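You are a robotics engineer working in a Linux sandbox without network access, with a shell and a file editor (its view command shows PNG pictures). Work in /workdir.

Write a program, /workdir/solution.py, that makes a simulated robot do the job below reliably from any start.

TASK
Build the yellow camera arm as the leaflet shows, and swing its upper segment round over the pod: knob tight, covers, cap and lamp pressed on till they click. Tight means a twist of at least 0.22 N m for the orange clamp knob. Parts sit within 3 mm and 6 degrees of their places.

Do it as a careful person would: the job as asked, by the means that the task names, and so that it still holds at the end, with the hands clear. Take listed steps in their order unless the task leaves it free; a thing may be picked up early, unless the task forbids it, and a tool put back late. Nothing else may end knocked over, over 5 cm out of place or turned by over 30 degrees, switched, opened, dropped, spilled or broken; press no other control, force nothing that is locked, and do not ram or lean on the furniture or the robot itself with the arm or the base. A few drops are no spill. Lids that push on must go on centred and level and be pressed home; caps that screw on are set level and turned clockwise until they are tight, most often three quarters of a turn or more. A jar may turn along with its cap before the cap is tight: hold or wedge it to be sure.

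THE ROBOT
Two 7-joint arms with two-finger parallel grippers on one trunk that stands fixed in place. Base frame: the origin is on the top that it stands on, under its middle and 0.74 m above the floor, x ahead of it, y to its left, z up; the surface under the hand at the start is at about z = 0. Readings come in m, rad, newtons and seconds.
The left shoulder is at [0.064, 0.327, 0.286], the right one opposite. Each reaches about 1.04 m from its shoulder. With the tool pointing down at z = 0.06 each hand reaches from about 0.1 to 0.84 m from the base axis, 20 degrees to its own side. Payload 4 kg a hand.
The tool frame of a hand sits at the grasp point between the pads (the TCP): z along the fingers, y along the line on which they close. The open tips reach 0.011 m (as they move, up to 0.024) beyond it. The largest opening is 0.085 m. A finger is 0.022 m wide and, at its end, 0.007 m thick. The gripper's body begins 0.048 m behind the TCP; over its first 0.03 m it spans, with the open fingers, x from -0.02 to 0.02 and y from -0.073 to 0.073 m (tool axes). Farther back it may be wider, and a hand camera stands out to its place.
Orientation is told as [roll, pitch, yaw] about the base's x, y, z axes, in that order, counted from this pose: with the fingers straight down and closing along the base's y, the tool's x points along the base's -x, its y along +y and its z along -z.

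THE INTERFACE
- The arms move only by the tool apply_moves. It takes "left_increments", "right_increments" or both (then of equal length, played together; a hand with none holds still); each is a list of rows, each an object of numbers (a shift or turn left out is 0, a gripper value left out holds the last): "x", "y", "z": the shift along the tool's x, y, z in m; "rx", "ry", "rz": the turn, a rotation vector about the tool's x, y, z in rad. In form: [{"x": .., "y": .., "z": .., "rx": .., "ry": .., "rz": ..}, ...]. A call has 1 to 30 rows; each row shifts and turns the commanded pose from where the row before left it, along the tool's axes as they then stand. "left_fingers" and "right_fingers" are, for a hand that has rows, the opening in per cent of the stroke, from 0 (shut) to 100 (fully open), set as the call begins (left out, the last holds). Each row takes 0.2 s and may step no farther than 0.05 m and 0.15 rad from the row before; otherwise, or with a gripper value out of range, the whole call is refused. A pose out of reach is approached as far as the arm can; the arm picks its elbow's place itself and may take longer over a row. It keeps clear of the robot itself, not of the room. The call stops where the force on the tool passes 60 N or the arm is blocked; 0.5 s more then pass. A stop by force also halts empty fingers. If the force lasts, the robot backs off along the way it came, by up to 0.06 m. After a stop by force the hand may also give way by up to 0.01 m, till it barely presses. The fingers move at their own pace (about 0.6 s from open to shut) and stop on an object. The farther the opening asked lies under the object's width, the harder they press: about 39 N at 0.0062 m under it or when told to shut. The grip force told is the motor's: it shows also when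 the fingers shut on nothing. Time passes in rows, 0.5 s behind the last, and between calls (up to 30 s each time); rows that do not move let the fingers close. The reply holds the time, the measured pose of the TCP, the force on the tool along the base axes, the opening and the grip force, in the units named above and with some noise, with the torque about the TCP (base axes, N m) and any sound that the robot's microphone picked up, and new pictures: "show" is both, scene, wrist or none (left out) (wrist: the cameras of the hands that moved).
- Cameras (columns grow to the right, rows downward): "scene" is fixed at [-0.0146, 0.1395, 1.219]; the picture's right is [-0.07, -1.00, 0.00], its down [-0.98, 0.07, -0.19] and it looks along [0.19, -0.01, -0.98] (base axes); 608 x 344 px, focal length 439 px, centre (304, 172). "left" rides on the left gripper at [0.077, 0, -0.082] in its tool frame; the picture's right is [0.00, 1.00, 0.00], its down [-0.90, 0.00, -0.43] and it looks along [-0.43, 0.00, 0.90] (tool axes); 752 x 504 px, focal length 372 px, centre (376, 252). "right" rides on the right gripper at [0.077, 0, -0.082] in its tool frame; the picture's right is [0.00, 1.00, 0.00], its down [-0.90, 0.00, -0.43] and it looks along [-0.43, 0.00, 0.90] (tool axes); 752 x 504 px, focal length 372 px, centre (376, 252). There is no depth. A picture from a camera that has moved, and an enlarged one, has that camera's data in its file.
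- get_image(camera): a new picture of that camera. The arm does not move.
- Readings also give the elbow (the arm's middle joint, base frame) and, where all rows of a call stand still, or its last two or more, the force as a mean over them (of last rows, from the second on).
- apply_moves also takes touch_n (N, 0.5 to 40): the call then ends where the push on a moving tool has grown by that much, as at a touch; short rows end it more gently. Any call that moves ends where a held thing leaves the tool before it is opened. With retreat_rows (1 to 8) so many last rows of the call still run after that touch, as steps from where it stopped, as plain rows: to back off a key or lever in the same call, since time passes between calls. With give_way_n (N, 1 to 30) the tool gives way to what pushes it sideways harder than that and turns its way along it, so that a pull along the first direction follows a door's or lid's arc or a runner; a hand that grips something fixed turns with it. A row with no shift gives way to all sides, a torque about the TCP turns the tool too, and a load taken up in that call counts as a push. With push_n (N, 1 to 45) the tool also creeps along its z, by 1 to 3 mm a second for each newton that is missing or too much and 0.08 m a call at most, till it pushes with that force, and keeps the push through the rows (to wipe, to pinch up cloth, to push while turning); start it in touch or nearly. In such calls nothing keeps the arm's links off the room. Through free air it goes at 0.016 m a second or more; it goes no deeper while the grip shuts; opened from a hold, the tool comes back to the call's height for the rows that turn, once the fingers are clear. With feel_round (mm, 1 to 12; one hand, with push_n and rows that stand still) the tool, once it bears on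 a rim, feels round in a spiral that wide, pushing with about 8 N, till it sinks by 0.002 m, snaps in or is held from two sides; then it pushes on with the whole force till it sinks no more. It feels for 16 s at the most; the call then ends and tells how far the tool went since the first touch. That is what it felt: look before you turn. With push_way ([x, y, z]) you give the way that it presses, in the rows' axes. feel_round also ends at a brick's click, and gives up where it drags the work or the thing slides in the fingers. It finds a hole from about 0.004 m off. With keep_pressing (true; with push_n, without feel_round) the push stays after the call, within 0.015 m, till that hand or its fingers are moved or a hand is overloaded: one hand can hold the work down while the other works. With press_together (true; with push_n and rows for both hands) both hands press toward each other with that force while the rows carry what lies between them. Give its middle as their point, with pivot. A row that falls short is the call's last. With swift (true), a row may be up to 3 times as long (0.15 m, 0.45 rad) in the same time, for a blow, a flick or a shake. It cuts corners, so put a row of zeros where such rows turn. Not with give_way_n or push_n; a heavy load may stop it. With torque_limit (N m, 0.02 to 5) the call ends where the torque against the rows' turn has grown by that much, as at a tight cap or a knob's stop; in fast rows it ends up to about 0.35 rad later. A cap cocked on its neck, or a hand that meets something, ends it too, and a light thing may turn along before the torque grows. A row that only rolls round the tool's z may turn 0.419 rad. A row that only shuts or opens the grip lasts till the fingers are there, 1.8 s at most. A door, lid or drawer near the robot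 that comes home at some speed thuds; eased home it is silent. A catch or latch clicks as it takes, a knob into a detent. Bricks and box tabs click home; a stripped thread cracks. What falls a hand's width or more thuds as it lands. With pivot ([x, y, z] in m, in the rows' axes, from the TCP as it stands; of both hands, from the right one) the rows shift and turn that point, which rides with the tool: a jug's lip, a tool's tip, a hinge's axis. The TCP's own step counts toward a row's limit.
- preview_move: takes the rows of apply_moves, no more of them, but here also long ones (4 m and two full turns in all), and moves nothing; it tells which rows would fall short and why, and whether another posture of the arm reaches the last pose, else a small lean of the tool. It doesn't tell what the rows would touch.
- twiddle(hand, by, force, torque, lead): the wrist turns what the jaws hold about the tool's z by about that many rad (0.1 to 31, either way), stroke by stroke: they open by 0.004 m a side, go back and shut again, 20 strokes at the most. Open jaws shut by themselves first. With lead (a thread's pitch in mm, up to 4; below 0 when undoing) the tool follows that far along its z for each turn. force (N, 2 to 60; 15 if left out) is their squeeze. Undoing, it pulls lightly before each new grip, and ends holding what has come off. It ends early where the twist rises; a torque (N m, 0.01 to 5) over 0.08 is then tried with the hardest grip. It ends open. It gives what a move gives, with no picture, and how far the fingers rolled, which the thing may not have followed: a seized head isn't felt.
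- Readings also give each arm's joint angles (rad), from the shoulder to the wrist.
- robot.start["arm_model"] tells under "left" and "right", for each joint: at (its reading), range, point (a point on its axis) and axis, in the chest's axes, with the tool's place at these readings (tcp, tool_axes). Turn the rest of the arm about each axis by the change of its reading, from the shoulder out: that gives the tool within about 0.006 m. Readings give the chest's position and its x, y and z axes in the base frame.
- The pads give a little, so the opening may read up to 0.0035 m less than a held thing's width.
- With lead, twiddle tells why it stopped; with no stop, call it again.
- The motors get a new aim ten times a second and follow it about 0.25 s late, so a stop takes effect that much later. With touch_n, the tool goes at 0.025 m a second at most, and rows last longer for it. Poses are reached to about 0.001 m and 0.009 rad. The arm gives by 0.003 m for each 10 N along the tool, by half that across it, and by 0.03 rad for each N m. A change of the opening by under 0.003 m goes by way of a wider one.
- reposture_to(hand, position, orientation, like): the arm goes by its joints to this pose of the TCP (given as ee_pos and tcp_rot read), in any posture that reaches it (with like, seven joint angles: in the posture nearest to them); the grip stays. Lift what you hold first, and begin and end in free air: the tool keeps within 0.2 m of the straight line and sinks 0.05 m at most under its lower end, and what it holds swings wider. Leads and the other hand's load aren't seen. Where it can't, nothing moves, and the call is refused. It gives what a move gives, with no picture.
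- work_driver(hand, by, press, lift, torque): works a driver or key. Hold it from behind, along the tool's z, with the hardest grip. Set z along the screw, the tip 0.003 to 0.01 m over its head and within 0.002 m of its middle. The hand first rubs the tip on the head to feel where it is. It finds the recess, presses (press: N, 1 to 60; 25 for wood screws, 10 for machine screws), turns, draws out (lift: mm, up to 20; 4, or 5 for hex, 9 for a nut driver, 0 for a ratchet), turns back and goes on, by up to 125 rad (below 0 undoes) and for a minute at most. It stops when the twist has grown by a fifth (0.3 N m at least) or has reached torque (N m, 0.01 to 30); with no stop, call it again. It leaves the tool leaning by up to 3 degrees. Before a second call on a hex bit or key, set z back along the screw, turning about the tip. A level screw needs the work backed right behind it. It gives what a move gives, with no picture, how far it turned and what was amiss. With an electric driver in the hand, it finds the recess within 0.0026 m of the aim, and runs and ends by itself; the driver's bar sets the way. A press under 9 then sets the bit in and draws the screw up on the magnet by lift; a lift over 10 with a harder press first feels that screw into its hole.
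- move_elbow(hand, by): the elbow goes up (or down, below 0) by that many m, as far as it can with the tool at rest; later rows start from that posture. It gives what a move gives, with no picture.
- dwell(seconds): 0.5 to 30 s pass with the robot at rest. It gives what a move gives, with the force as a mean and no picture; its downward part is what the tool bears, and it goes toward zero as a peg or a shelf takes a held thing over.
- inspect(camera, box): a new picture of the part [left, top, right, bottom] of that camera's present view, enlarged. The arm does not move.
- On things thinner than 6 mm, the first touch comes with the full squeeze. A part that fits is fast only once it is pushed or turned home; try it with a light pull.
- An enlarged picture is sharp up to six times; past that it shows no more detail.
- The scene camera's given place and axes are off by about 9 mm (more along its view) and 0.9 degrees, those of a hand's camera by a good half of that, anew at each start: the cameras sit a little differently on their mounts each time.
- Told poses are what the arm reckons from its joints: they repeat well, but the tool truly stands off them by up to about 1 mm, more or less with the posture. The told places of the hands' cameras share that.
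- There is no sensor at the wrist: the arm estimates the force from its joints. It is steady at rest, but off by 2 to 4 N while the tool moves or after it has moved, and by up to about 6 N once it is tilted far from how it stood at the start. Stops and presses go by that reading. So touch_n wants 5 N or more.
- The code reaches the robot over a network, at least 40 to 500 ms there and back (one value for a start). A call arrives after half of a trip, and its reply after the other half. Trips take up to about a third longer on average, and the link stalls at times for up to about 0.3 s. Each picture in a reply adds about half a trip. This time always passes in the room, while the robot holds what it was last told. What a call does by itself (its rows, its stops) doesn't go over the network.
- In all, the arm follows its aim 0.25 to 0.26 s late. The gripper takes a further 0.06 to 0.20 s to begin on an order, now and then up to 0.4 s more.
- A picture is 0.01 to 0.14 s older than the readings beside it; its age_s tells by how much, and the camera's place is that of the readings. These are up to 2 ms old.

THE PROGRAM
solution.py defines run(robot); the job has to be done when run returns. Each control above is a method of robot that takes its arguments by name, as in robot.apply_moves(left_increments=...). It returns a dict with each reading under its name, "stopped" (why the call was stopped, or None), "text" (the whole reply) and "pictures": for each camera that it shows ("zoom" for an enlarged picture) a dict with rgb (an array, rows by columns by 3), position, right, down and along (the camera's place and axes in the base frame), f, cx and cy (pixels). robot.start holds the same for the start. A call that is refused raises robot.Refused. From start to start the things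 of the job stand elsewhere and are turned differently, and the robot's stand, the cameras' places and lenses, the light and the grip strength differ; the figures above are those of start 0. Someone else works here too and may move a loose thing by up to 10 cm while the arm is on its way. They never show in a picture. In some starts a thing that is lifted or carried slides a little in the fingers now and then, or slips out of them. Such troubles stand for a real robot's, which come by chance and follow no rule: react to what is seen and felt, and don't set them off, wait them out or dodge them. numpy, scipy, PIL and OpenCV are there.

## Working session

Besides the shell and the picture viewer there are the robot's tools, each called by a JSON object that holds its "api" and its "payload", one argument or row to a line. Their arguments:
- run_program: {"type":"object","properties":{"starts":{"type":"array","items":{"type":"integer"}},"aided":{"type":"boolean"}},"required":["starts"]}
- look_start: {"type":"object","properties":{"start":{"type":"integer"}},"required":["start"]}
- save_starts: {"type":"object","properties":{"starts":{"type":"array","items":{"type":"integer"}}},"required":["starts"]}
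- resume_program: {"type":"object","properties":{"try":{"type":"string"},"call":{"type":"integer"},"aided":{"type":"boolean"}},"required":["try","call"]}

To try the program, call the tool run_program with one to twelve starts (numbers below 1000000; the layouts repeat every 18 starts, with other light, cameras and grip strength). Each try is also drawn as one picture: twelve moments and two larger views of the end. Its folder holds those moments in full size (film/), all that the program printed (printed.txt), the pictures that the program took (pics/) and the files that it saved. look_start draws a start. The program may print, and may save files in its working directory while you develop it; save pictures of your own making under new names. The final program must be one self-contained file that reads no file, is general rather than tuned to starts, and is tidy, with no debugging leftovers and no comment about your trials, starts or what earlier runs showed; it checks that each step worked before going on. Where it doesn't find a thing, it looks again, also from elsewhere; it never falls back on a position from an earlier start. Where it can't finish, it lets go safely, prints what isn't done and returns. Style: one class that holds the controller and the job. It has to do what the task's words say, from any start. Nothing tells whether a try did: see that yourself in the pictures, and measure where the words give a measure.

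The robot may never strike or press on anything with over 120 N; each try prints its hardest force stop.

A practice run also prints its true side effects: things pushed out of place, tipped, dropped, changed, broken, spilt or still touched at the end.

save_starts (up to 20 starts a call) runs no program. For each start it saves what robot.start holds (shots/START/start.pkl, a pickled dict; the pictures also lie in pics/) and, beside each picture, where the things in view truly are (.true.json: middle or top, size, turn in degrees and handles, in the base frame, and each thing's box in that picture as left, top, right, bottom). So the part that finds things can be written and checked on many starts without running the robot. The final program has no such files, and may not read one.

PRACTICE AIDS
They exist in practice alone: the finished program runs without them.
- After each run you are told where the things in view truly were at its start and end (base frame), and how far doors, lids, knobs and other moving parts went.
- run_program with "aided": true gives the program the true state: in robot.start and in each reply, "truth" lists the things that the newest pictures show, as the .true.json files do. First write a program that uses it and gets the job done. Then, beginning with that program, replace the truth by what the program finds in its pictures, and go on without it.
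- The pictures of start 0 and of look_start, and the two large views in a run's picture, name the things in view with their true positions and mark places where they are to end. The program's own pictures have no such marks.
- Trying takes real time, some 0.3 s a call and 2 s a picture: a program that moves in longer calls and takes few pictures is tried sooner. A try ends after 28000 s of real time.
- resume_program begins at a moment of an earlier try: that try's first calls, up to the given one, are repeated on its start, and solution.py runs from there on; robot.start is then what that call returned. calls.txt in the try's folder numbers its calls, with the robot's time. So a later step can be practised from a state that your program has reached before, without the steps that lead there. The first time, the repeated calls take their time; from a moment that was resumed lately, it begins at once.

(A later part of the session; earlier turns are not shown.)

```bash
cd /workdir; cat > dev/base.py <<'E'
import numpy as np, pickle
from scipy.spatial.transform import Rotation as Rot
from PIL import Image
R0=np.diag([-1.,1.,-1.])
def Rof(rpy): return Rot.from_euler('xyz',rpy).as_matrix()@R0
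class B:
    def __init__(s,robot):
        s.r=robot; s.last=robot.start
    def pose(s,h): return np.array(s.last[h+'_ee_pos']),Rof(s.last[h+'_tcp_rot'])
    def rows(s,p,R,p1,R1,step=0.045,ast=0.14):
        rv=Rot.from_matrix(R.T@R1).as_rotvec()
        n=int(max(1,np.ceil(np.linalg.norm(p1-p)/step),np.ceil(np.linalg.norm(rv)/ast)))
        out=[];dR=Rot.from_rotvec(rv/n).as_matrix()
        for i in range(n):
            d=R.T@(p1-p)/n
            out.append(dict(zip(['x','y','z','rx','ry','rz'],map(float,[*d,*(rv/n)]))))
            R=R@dR
        return out
    def go(s,h,p1,rpy,fingers=None,step=0.045,**k):
        p,R=s.pose(h)
        R1=Rof(rpy) if np.ndim(rpy)==1 else rpy
        rows=s.rows(p,R,np.array(p1,float),R1,step)
        while rows:
            a={h+'_increments':rows[:30]}
            if fingers is not None: a[h+'_fingers']=fingers
            s.last=s.r.apply_moves(**a,**k); rows=rows[30:]
            if s.last['stopped']: print('stopped',s.last['stopped']); break
        return s.last
    def save(s,pic,name):
        Image.fromarray(pic['rgb']).save(name+'.png')
        pickle.dump(pic,open(name+'.pkl','wb'))
E
cat dev/base.py > solution.py; cat >> solution.py <<'E'
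def run(robot):
    b=B(robot)
    b.go('left',[0.35,0.45,0.4],[0,0,0])
    r=b.go('right',[0.40,-0.045,0.30],[0,-0.45,0],show='wrist')
    print(r['text']); print(r.keys())
    b.save(r['pictures']['right'],'leaf')
    for i,(x0,x1) in enumerate([(120,400),(350,630)]):
        for j,(y0,y1) in enumerate([(60,250),(220,410)]):
            z=robot.inspect(camera='right',box=[x0,y0,x1,y1])
            print(z['text']); print({k:v for k,v in z['pictures']['zoom'].items() if k!='rgb'}, z['pictures']['zoom']['rgb'].shape)
            b.save(z['pictures']['zoom'],f'z{i}{j}')
E
```

```text
(no output)
```

{"api": "run_program", "payload": {
  "starts": [0],
  "aided": true
}}

```text
start 0: the program ran to its end; ended at 5 s after 6 calls; force stops 0; side effects: none; picture: runs/003_start0/film.png
truly, at the start (base frame, m): bronze thrust ring middle [0.153, 0.243, 0.004], turned 167.0 degrees; yellow jointed arm middle [0.322, -0.25, 0.025], turned -63.0 degrees; red locating pin middle [0.341, 0.431, 0.007], turned -141.0 degrees; test pod middle [0.412, -0.449, 0.022], turned -97.0 degrees; thick washer middle [0.437, 0.51, 0.004], turned -132.0 degrees; nylon sleeve middle [0.086, -0.172, 0.015], turned 97.0 degrees; round camera middle [0.166, 0.317, 0.044], turned 138.0 degrees; orange clamp knob middle [0.251, 0.262, 0.014], turned 94.0 degrees; long cable cover middle [0.267, 0.521, 0.007], turned -76.0 degrees; short cable cover middle [0.205, 0.036, 0.007], turned -1.0 degrees; grey elbow cap middle [0.253, 0.099, 0.008], turned -119.0 degrees; green signal lamp middle [0.191, -0.121, 0.013], turned 177.0 degrees; parts holder middle [0.455, 0.38, 0.013], turned -90.0 degrees; pen pot middle [0.675, 0.3, 0.049], turned -90.0 degrees; leaflet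 middle [0.624, -0.045, 0.133], turned -90.0 degrees; insulating tape middle [0.65, 0.43, 0.01], turned -90.0 degrees
truly, at the end (base frame, m): bronze thrust ring middle [0.153, 0.243, 0.004], turned 167.0 degrees; yellow jointed arm middle [0.322, -0.25, 0.025], turned -63.0 degrees; red locating pin middle [0.341, 0.431, 0.007], turned -141.0 degrees; thick washer middle [0.437, 0.51, 0.004], turned -132.0 degrees; nylon sleeve middle [0.086, -0.172, 0.015], turned 97.0 degrees; round camera middle [0.166, 0.317, 0.044], turned 138.0 degrees; orange clamp knob middle [0.251, 0.262, 0.014], turned 94.0 degrees; long cable cover middle [0.267, 0.521, 0.007], turned -76.0 degrees; short cable cover middle [0.205, 0.036, 0.007], turned -1.0 degrees; grey elbow cap middle [0.253, 0.099, 0.008], turned -119.0 degrees; green signal lamp middle [0.191, -0.121, 0.013], turned 177.0 degrees; leaflet middle [0.624, -0.045, 0.133], turned -90.0 degrees; camera arm upper segment middle [0.351, -0.307, 0.049], turned to 0.0 degrees (shut 0.0, open 120.0); parts holder middle [0.455, 0.38, 0.013], turned -90.0 degrees
truly, parts that move: camera arm upper segment turns from 0 (shut) to 120 (open) degrees: 0 at the start, 0 to 0 on the way, 0 at the end
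time: 3.0
left_ee_pos: [0.3497, 0.4502, 0.4001]
left_tcp_rot: [0.0, -0.002, 0.002]
left_ft_force: [-0.6, 0.2, -0.2]
left_ft_torque: [0.24, 0.02, 0.12]
left_width: 0.0853
left_gripper_force: 0.1
left_joint angles: [1.688, -0.744, 1.026, 1.587, 0.663, 1.916, 2.594]
left_elbow: [0.101, 0.6081, 0.5991]
right_ee_pos: [0.4001, -0.0446, 0.2998]
right_tcp_rot: [0.0, -0.45, -0.002]
right_ft_force: [1.7, 2.6, -0.9]
right_ft_torque: [-0.24, 0.2, -0.31]
right_width: 0.0853
right_gripper_force: 0.1
right_joint angles: [0.881, 0.152, -0.072, 1.822, 0.464, 0.948, 1.957]
right_elbow: [0.104, -0.285, 0.7022]
right joints allow a turn about the tool's z of: [6.109, -1.047]
chest position: [-0.0001, 0.0002, 0.286]
chest axes: [[1.0, 0.0, 0.0], [0.0, 1.0, 0.0], [0.0, 0.0, 1.0]]
dict_keys(['stopped', 'text', 'time', 'left_ee_pos', 'left_tcp_rot', 'left_ft_force', 'left_ft_torque', 'left_width', 'left_gripper_force', 'left_joint angles', 'left_elbow', 'right_ee_pos', 'right_tcp_rot', 'right_ft_force', 'right_ft_torque', 'right_width', 'right_gripper_force', 'right_joint angles', 'right_elbow', "right joints allow a turn about the tool's z of", 'chest position', 'chest axes', 'truth', 'pictures'])
2.65 times; it has an f, cx and cy of its own
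{'position': array([ 0.2942, -0.0455,  0.3403]), 'right': array([0.002 , 1.    , 0.0023]), 'down': array([ 0.6246, -0.0031,  0.7809]), 'along': array([ 7.809e-01, -1.000e-04, -6.246e-01]), 'f': 988.2, 'cx': 683.7, 'cy': 509.3, 'age_s': 0.018} (504, 752, 3)
2.65 times; it has an f, cx and cy of its own
{'position': array([ 0.2943, -0.0456,  0.3402]), 'right': array([0.0024, 1.    , 0.0022]), 'down': array([ 0.6248, -0.0032,  0.7808]), 'along': array([ 7.808e-01, -5.000e-04, -6.248e-01]), 'f': 988.2, 'cx': 683.7, 'cy': 84.9, 'age_s': 0.019} (504, 752, 3)
2.65 times; it has an f, cx and cy of its own
{'position': array([ 0.2943, -0.0456,  0.3401]), 'right': array([0.0024, 1.    , 0.002 ]), 'down': array([ 0.6248, -0.0031,  0.7808]), 'along': array([ 7.808e-01, -6.000e-04, -6.248e-01]), 'f': 988.2, 'cx': 73.6, 'cy': 509.3, 'age_s': 0.036} (504, 752, 3)
2.65 times; it has an f, cx and cy of its own
{'position': array([ 0.2943, -0.0456,  0.3401]), 'right': array([0.0024, 1.    , 0.002 ]), 'down': array([ 0.6248, -0.0031,  0.7808]), 'along': array([ 7.808e-01, -6.000e-04, -6.248e-01]), 'f': 988.2, 'cx': 73.6, 'cy': 84.9, 'age_s': 0.027} (504, 752, 3)
```

```bash
cd /workdir; ls -R runs/003_start0; cat runs/003_start0/calls.txt; python3 - <<'E'
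from PIL import Image
d='runs/003_start0/'
W=Image.new('RGB',(1504,1008))
for i in range(2):
  for j in range(2): W.paste(Image.open(d+f'z{i}{j}.png'),(i*752,j*504))
W.rotate(180).save('dev/t.png')
E
```

```text
runs/003_start0:
calls.txt
film
film.png
leaf.pkl
leaf.png
pics
printed.txt
solution.py
z00.pkl
z00.png
z01.pkl
z01.png
z10.pkl
z10.png
z11.pkl
z11.png

runs/003_start0/film:
00_0s.png
01_0s.png
02_0s.png
03_0s.png
04_0s.png
05_0s.png
06_5s.png
07_5s.png
08_5s.png
09_5s.png
10_5s.png
11_5s.png

runs/003_start0/pics:
000_left.json
000_left.png
000_right.json
000_right.png
000_scene.json
000_scene.png
002_right.json
002_right.png
003_zoom.json
003_zoom.png
004_zoom.json
004_zoom.png
005_zoom.json
005_zoom.png
006_zoom.json
006_zoom.png
1 1.4 s apply_moves
2 3.0 s apply_moves
3 3.5 s inspect
4 4.0 s inspect
5 4.4 s inspect
6 4.9 s inspect
```

View /workdir/dev/t.png

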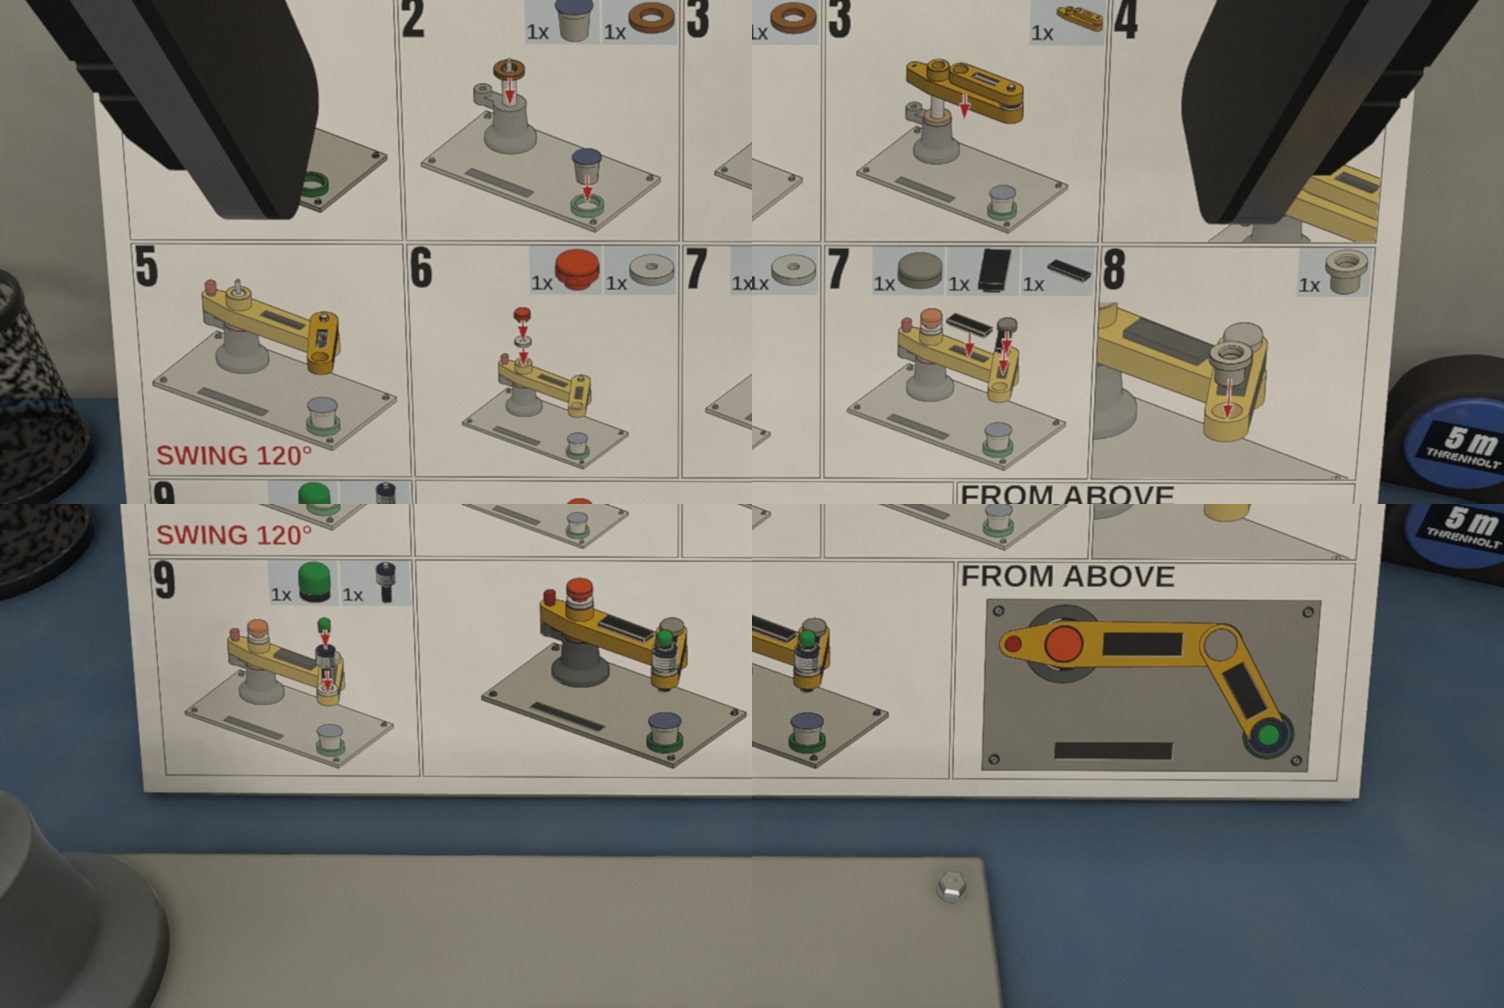

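View /workdir/runs/003_start0/film.png

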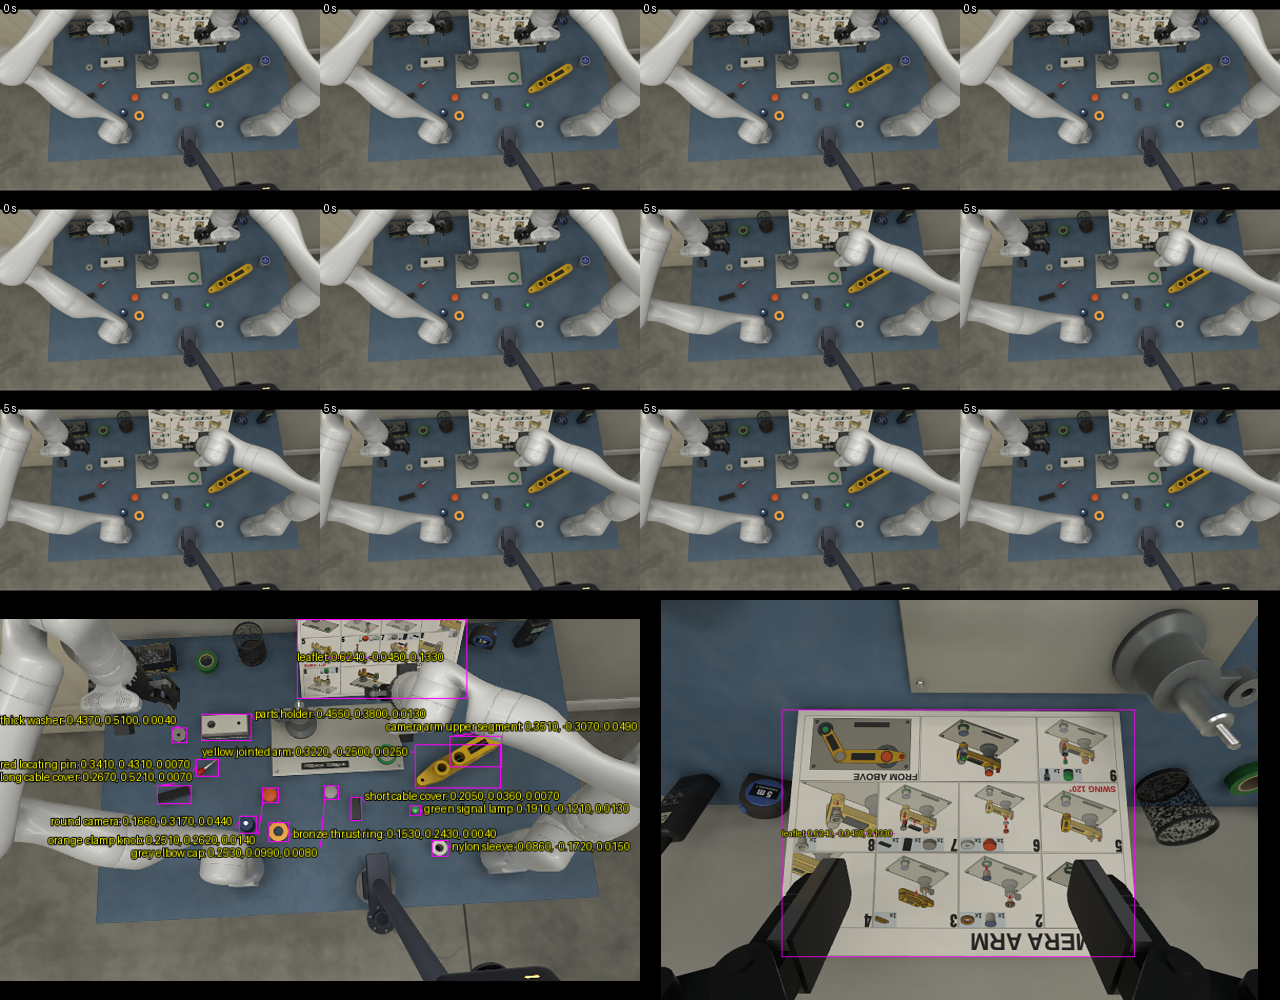

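```bash
cd /workdir; cat >> dev/base.py <<'E'
CAM=np.array([0.077,0,-0.082])
def proj(pic,P):
    d=np.asarray(P,float)-pic['position']
    z=d@pic['along']
    return np.stack([pic['cx']+pic['f']*(d@pic['right'])/z,pic['cy']+pic['f']*(d@pic['down'])/z],-1)
def zoom(b,h,pic,P,half,name):
    u,v=proj(pic,P); d=(np.asarray(P)-pic['position'])@pic['along']
    hh=max(42,half*pic['f']/d); w=hh*752/504
    u=np.clip(u,w,752-w); v=np.clip(v,hh,504-hh)
    z=b.r.inspect(camera=h,box=[int(u-w),int(v-hh),int(u+w),int(v+hh)])
    b.save(z['pictures']['zoom'],name)
    return z['pictures']['zoom']
E
cat dev/base.py > solution.py; cat >> solution.py <<'E'
def run(robot):
    b=B(robot)
    b.go('left',[0.35,0.45,0.4],[0,0,0])
    r=b.go('right',[0.42,-0.045,0.36],[0,-0.75,0],show='wrist')
    pic=r['pictures']['right']; b.save(pic,'leaf')
    lo=np.array([0.53,-0.045,0.0]); hi=np.array([0.715,-0.045,0.265])
    for j,t in enumerate([0.73,0.44,0.16]):
        for i,y in enumerate([0.15,0.05,-0.05,-0.15]):
            zoom(b,'right',pic,lo+t*(hi-lo)+[0,y,0],0.052,f'p{j}{i}')
E
```

```text
(no output)
```

{"api": "run_program", "payload": {
  "starts": [0],
  "aided": true
}}

```text
start 0: the program ran to its end; ended at 9 s after 14 calls; force stops 0; side effects: none; picture: runs/004_start0/film.png
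truly, at the start (base frame, m): bronze thrust ring middle [0.153, 0.243, 0.004], turned 167.0 degrees; yellow jointed arm middle [0.322, -0.25, 0.025], turned -63.0 degrees; red locating pin middle [0.341, 0.431, 0.007], turned -141.0 degrees; test pod middle [0.412, -0.449, 0.022], turned -97.0 degrees; thick washer middle [0.437, 0.51, 0.004], turned -132.0 degrees; nylon sleeve middle [0.086, -0.172, 0.015], turned 97.0 degrees; round camera middle [0.166, 0.317, 0.044], turned 138.0 degrees; orange clamp knob middle [0.251, 0.262, 0.014], turned 94.0 degrees; long cable cover middle [0.267, 0.521, 0.007], turned -76.0 degrees; short cable cover middle [0.205, 0.036, 0.007], turned -1.0 degrees; grey elbow cap middle [0.253, 0.099, 0.008], turned -119.0 degrees; green signal lamp middle [0.191, -0.121, 0.013], turned 177.0 degrees; parts holder middle [0.455, 0.38, 0.013], turned -90.0 degrees; pen pot middle [0.675, 0.3, 0.049], turned -90.0 degrees; leaflet middle [0.624, -0.045, 0.133], turned -90.0 degrees; insulating tape middle [0.65, 0.43, 0.01], turned -90.0 degrees
truly, at the end (base frame, m): bronze thrust ring middle [0.153, 0.243, 0.004], turned 167.0 degrees; yellow jointed arm middle [0.322, -0.25, 0.025], turned -63.0 degrees; red locating pin middle [0.341, 0.431, 0.007], turned -141.0 degrees; test pod middle [0.412, -0.449, 0.022], turned -97.0 degrees; thick washer middle [0.437, 0.51, 0.004], turned -132.0 degrees; nylon sleeve middle [0.086, -0.172, 0.015], turned 97.0 degrees; round camera middle [0.166, 0.317, 0.044], turned 138.0 degrees; orange clamp knob middle [0.251, 0.262, 0.014], turned 94.0 degrees; long cable cover middle [0.267, 0.521, 0.007], turned -76.0 degrees; short cable cover middle [0.205, 0.036, 0.007], turned -1.0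 degrees; grey elbow cap middle [0.253, 0.099, 0.008], turned -119.0 degrees; green signal lamp middle [0.191, -0.121, 0.013], turned 177.0 degrees; leaflet middle [0.624, -0.045, 0.133], turned -90.0 degrees; parts holder middle [0.455, 0.38, 0.013], turned -90.0 degrees; camera arm upper segment middle [0.351, -0.307, 0.049], turned to 0.0 degrees (shut 0.0, open 120.0)
truly, parts that move: camera arm upper segment turns from 0 (shut) to 120 (open) degrees: 0 at the start, 0 to 0 on the way, 0 at the end
```

```bash
cd /workdir; cat > dev/mont.py <<'E'
import sys
from PIL import Image, ImageDraw
# usage: mont.py out cols width rot files...
out,cols,w,rot=sys.argv[1],int(sys.argv[2]),int(sys.argv[3]),int(sys.argv[4])
fs=sys.argv[5:]
ims=[Image.open(f).convert('RGB').rotate(rot) for f in fs]
h=int(w*ims[0].height/ims[0].width)
W=Image.new('RGB',(w*cols,h*((len(ims)+cols-1)//cols)))
for i,m in enumerate(ims):
    m=m.resize((w,h),Image.LANCZOS); ImageDraw.Draw(m).text((2,2),fs[i].split('/')[-1][:-4],fill=(255,255,0))
    W.paste(m,((i%cols)*w,(i//cols)*h))
W.save(out)
E
d=runs/004_start0; python3 dev/mont.py dev/t.png 3 620 180 $d/p0?.png $d/p1?.png $d/p20.png
```

```text
(no output)
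```

View /workdir/dev/t.png

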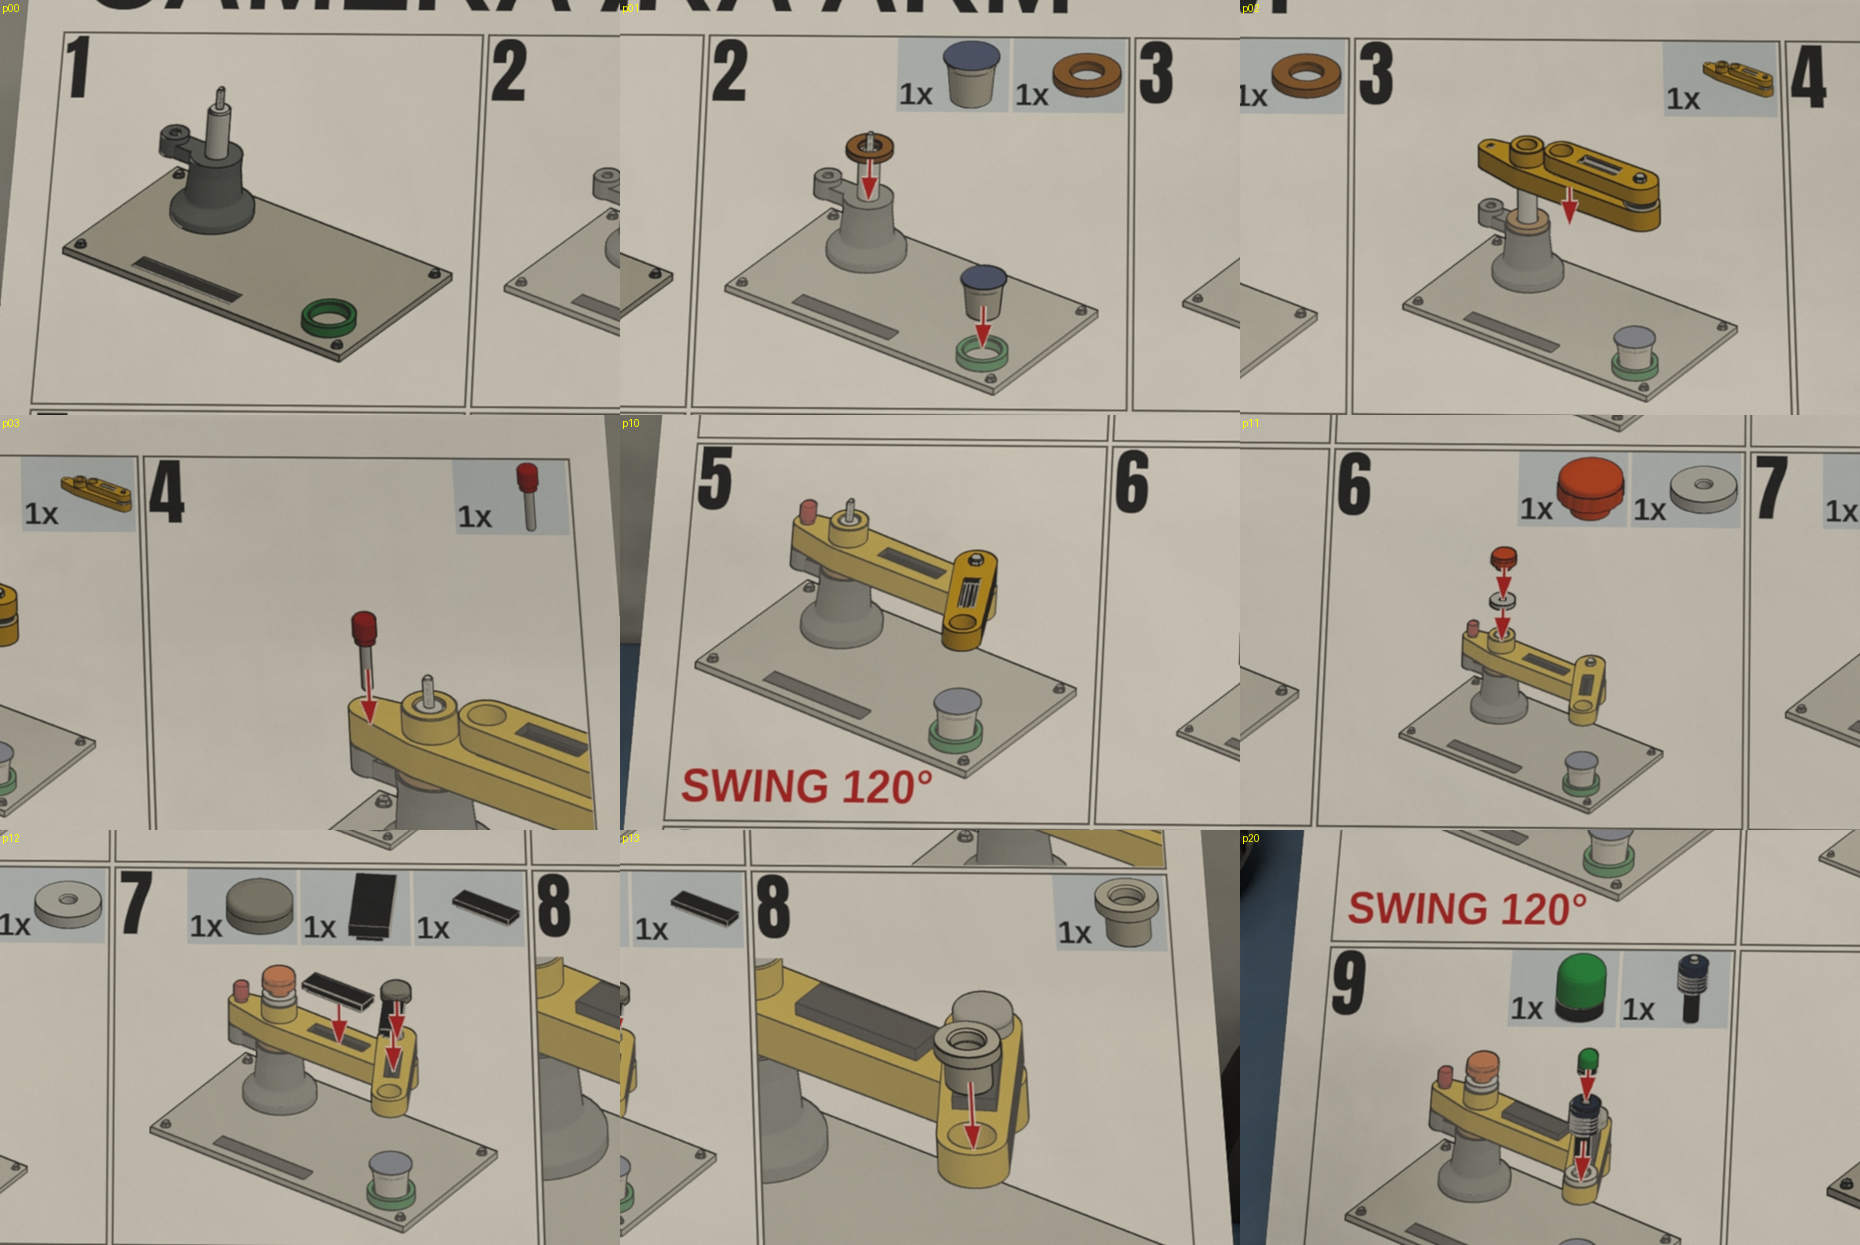

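```bash
cd /workdir; cat >> dev/base.py <<'E'
ALONG=np.array([-0.43,0,0.903]); ALONG/=np.linalg.norm(ALONG)
TILT=np.arcsin(0.43/np.hypot(0.43,0.903))
def view(b,h,P,dist,yaw,elev,name=None,half=0.04,off=0.0):
    # camera looks at P from dist, looking along heading yaw, elev below horizontal
    R=Rot.from_euler('z',yaw).as_matrix()@Rof([0,-(np.pi/2-elev-TILT),0])
    a=Rot.from_euler('z',yaw).as_matrix()@np.array([np.cos(elev+off),0,-np.sin(elev+off)])
    p=np.asarray(P)-dist*a-R@CAM
    r=b.go(h,p,R,show='wrist')
    pic=r['pictures'][h]
    if name:
        b.save(pic,name+'_w'); zoom(b,h,pic,P,half,name)
    return pic
E
cat dev/base.py > solution.py; cat >> solution.py <<'E'
def run(robot):
    b=B(robot)
    T={t['name']:t for t in robot.start['truth']}
    b.go('left',[0.35,0.55,0.4],[0,0,0])
    H=np.pi/2
    view(b,'right',[0.42,0.06,0.0],0.45,0,H-0.2,'plate',0.15)
    view(b,'right',[0.45,0.16,0.1],0.3,0,H-0.1,'post_top',0.06)
    view(b,'right',[0.36,-0.05,0.0],0.3,0,H,'seat_top',0.04)
    view(b,'right',T['yellow jointed arm']['centre'],0.35,0.47,H,'arm_top',0.1)
    view(b,'right',T['yellow jointed arm']['centre'],0.35,0.47,H-0.3,'arm_top2',0.1)
    view(b,'right',T['test pod']['centre'],0.25,0,H,'pod_top',0.03)
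    view(b,'right',T['green signal lamp']['centre'],0.25,0.5,H,'lamp_top',0.03)
    view(b,'right',T['short cable cover']['centre'],0.25,0.5,H,'short_top',0.04)
    view(b,'right',T['grey elbow cap']['centre'],0.25,0.5,H,'cap_top',0.03)
    view(b,'right',[0.45,0.16,0.08],0.3,0.3,0.8,None)
    view(b,'right',[0.45,0.16,0.08],0.3,0.3,0.2,'post_side',0.09)
    b.go('right',[0.3,-0.1,0.3],[0,0,0.5])
    view(b,'right',[0.36,-0.05,0.01],0.25,1.0,0.5,'seat_side',0.03)
    b.go('right',[0.35,-0.3,0.35],[0,0,0])
    for n,k in [('red locating pin','pin'),('thick washer','washer'),('parts holder','holder'),('long cable cover','long'),('orange clamp knob','knob'),('round camera','cam'),('bronze thrust ring','ring')]:
        view(b,'left',T[n]['centre'],0.28,0,H+(0.3 if k in('cam','ring') else 0),k+'_top',0.06 if k in('holder','long') else 0.03)
    print(robot.preview_move(left_increments=[{'x':0.3}]))
    print(robot.preview_move(left_increments=[{'x':0.15,'y':-0.25}]))
    print(robot.preview_move(left_increments=[{'x':-0.3},{'x':-0.3},{'x':-0.3}]))
    print(robot.preview_move(left_increments=[{'rz':3},{'rz':3}]))
    print(b.last['text'])
E
```

```text
(no output)
```

{"api": "run_program", "payload": {
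  "starts": [0],
  "aided": true
}}

```text
start 0: the program ran to its end; ended at 63 s after 44 calls; force stops 0; side effects: none; picture: runs/005_start0/film.png
truly, at the start (base frame, m): bronze thrust ring middle [0.153, 0.243, 0.004], turned 167.0 degrees; yellow jointed arm middle [0.322, -0.25, 0.025], turned -63.0 degrees; red locating pin middle [0.341, 0.431, 0.007], turned -141.0 degrees; test pod middle [0.412, -0.449, 0.022], turned -97.0 degrees; thick washer middle [0.437, 0.51, 0.004], turned -132.0 degrees; nylon sleeve middle [0.086, -0.172, 0.015], turned 97.0 degrees; round camera middle [0.166, 0.317, 0.044], turned 138.0 degrees; orange clamp knob middle [0.251, 0.262, 0.014], turned 94.0 degrees; long cable cover middle [0.267, 0.521, 0.007], turned -76.0 degrees; short cable cover middle [0.205, 0.036, 0.007], turned -1.0 degrees; grey elbow cap middle [0.253, 0.099, 0.008], turned -119.0 degrees; green signal lamp middle [0.191, -0.121, 0.013], turned 177.0 degrees; parts holder middle [0.455, 0.38, 0.013], turned -90.0 degrees; pen pot middle [0.675, 0.3, 0.049], turned -90.0 degrees; leaflet middle [0.624, -0.045, 0.133], turned -90.0 degrees; insulating tape middle [0.65, 0.43, 0.01], turned -90.0 degrees
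truly, at the end (base frame, m): bronze thrust ring middle [0.153, 0.243, 0.004], turned 167.0 degrees; yellow jointed arm middle [0.322, -0.25, 0.025], turned -63.0 degrees; red locating pin middle [0.341, 0.431, 0.007], turned -141.0 degrees; test pod middle [0.412, -0.449, 0.022], turned -97.0 degrees; thick washer middle [0.437, 0.51, 0.004], turned -132.0 degrees; nylon sleeve middle [0.086, -0.172, 0.015], turned 97.0 degrees; round camera middle [0.166, 0.317, 0.044], turned 138.0 degrees; orange clamp knob middle [0.251, 0.262, 0.014], turned 94.0 degrees; long cable cover middle [0.267, 0.521, 0.007], turned -76.0 degrees; short cable cover middle [0.205, 0.036, 0.007], turned -1.0 degrees; grey elbow cap middle [0.253, 0.099, 0.008], turned -119.0 degrees; green signal lamp middle [0.191, -0.121, 0.013], turned 177.0 degrees; parts holder middle [0.455, 0.38, 0.013], turned -90.0 degrees; camera arm upper segment middle [0.351, -0.307, 0.049], turned to 0.0 degrees (shut 0.0, open 120.0)
truly, parts that move: camera arm upper segment turns from 0 (shut) to 120 (open) degrees: 0 at the start, 0 to 0 on the way, 0 at the end
': -141.0, 'tilt': 84, 'foot_top_z': [-0.006, 0.021]}, {'name': 'test pod', 'centre': [0.412, -0.449, 0.022], 'size': [0.05, 0.05, 0.045], 'yaw': -97.0, 'tilt': 0, 'foot_top_z': [0.0, 0.045]}, {'name': 'thick washer', 'centre': [0.437, 0.51, 0.004], 'size': [0.037, 0.037, 0.008], 'yaw': -132.0, 'tilt': 0, 'foot_top_z': [0.0, 0.008]}, {'name': 'nylon sleeve', 'centre': [0.086, -0.172, 0.015], 'size': [0.039, 0.039, 0.03], 'yaw': 97.0, 'tilt': 0, 'foot_top_z': [0.0, 0.03]}, {'name': 'round camera', 'centre': [0.166, 0.317, 0.044], 'size': [0.038, 0.038, 0.088], 'yaw': 138.0, 'tilt': 0, 'foot_top_z': [0.0, 0.088]}, {'name': 'orange clamp knob',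 'centre': [0.251, 0.262, 0.014], 'size': [0.039, 0.039, 0.027], 'yaw': 94.0, 'tilt': 0, 'foot_top_z': [0.0, 0.027]}, {'name': 'long cable cover', 'centre': [0.267, 0.521, 0.007], 'size': [0.086, 0.026, 0.013], 'yaw': -76.0, 'tilt': 0, 'foot_top_z': [0.0, 0.013]}, {'name': 'short cable cover', 'centre': [0.205, 0.036, 0.007], 'size': [0.062, 0.026, 0.013], 'yaw': -1.0, 'tilt': 0, 'foot_top_z': [0.0, 0.013]}, {'name': 'grey elbow cap', 'centre': [0.253, 0.099, 0.008], 'size': [0.036, 0.036, 0.015], 'yaw': -119.0, 'tilt': 0, 'foot_top_z': [0.0, 0.015]}, {'name': 'green signal lamp', 'centre': [0.191, -0.121, 0.013], 'size': [0.024, 0.024, 0.026], 'yaw': 177.0, 'tilt': 0, 'foot_top_z': [0.0, 0.026]}, {'name': 'parts holder', 'centre': [0.455, 0.38, 0.013], 'size': [0.136, 0.068, 0.026], 'yaw': -90.0, 'tilt': 0, 'foot_top_z': [0.0, 0.026]}, {'name': 'camera arm upper segment', 'centre': [0.351, -0.307, 0.049], 'handles': [[0.332, -0.27, 0.049]], 'moves': 'turns', 'axis': [0.0, 0.0, 1.0], 'pivot': [0.371, -0.346, 0.038], 'now': 0.0, 'shut_open': [0.0, 120.0]}], 'pictures': {}}
time: 61.7
left_ee_pos: [0.236, 0.2435, 0.1584]
left_tcp_rot: [0.009, 0.751, 0.0]
left_ft_force: [-1.5, -0.9, 0.4]
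left_ft_torque: [0.2, -0.21, 0.07]
left_width: 0.0853
left_gripper_force: 0.2
left_joint angles: [2.541, -1.087, 1.749, 2.021, 0.471, 1.496, 1.997]
left_elbow: [0.372, 0.5279, 0.4869]
right_ee_pos: [0.3505, -0.3005, 0.3498]
right_tcp_rot: [0.0, 0.0, 0.005]
right_ft_force: [2.8, 1.3, -0.8]
right_ft_torque: [-0.18, 0.49, 0.01]
right_width: 0.0853
right_gripper_force: 0.1
right_joint angles: [-1.171, 0.511, -1.885, 1.74, 0.485, 1.573, 2.391]
right_elbow: [0.126, -0.52, 0.6557]
left joints allow a turn about the tool's z of: [1.92, -5.934]
chest position: [-0.0001, 0.0002, 0.286]
chest axes: [[1.0, 0.0, 0.0], [0.0, 1.0, 0.0], [0.0, 0.0, 1.0]]
```

```bash
cd /workdir; d=runs/005_start0; grep -o "^{'stopped.\{0,900\}" $d/printed.txt | sed "s/'truth.*//"; grep -c . $d/printed.txt; python3 dev/mont.py dev/t.png 3 620 0 $d/{plate,post_top,seat_top,arm_top,arm_top2,post_side,seat_side,holder_top,pin_top}.png;  python3 dev/mont.py dev/t2.png 3 500 0 $d/{pod,lamp,short,cap,washer,long,knob,cam,ring}_top.png
```

```text
{'stopped': None, 'text': "left hand would fall short: row 1 (row 1: the arm would meet the robot's body; short by 0.159 m and 0.0 rad; another posture of the arm reaches the last pose)", 'left hand would fall short': "row 1 (row 1: the arm would meet the robot's body; short by 0.159 m and 0.0 rad; another posture of the arm reaches the last pose)", 
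{'stopped': None, 'text': 'left hand would fall short: row 1 (row 1: joint 1 at its end (1 is at the shoulder); short by 0.056 m and 0.0 rad; another posture of the arm reaches the last pose)', 'left hand would fall short': 'row 1 (row 1: joint 1 at its end (1 is at the shoulder); short by 0.056 m and 0.0 rad; another posture of the arm reaches the last pose)', 
{'stopped': None, 'text': 'left hand would fall short: row 2, 3 (row 2: joint 1 at its end (1 is at the shoulder); short by 0.185 m and 0.0 rad; no clear posture reaches the last pose from here)', 'left hand would fall short': 'row 2, 3 (row 2: joint 1 at its end (1 is at the shoulder); short by 0.185 m and 0.0 rad; no clear posture reaches the last pose from here)', 
{'stopped': None, 'text': 'left hand would fall short: row 1, 2 (row 1: joint 6, 7 at its end (1 is at the shoulder); short by 0.002 m and 1.065 rad; another posture of the arm reaches the last pose)', 'left hand would fall short': 'row 1, 2 (row 1: joint 6, 7 at its end (1 is at the shoulder); short by 0.002 m and 1.065 rad; another posture of the arm reaches the last pose)', 
24
```

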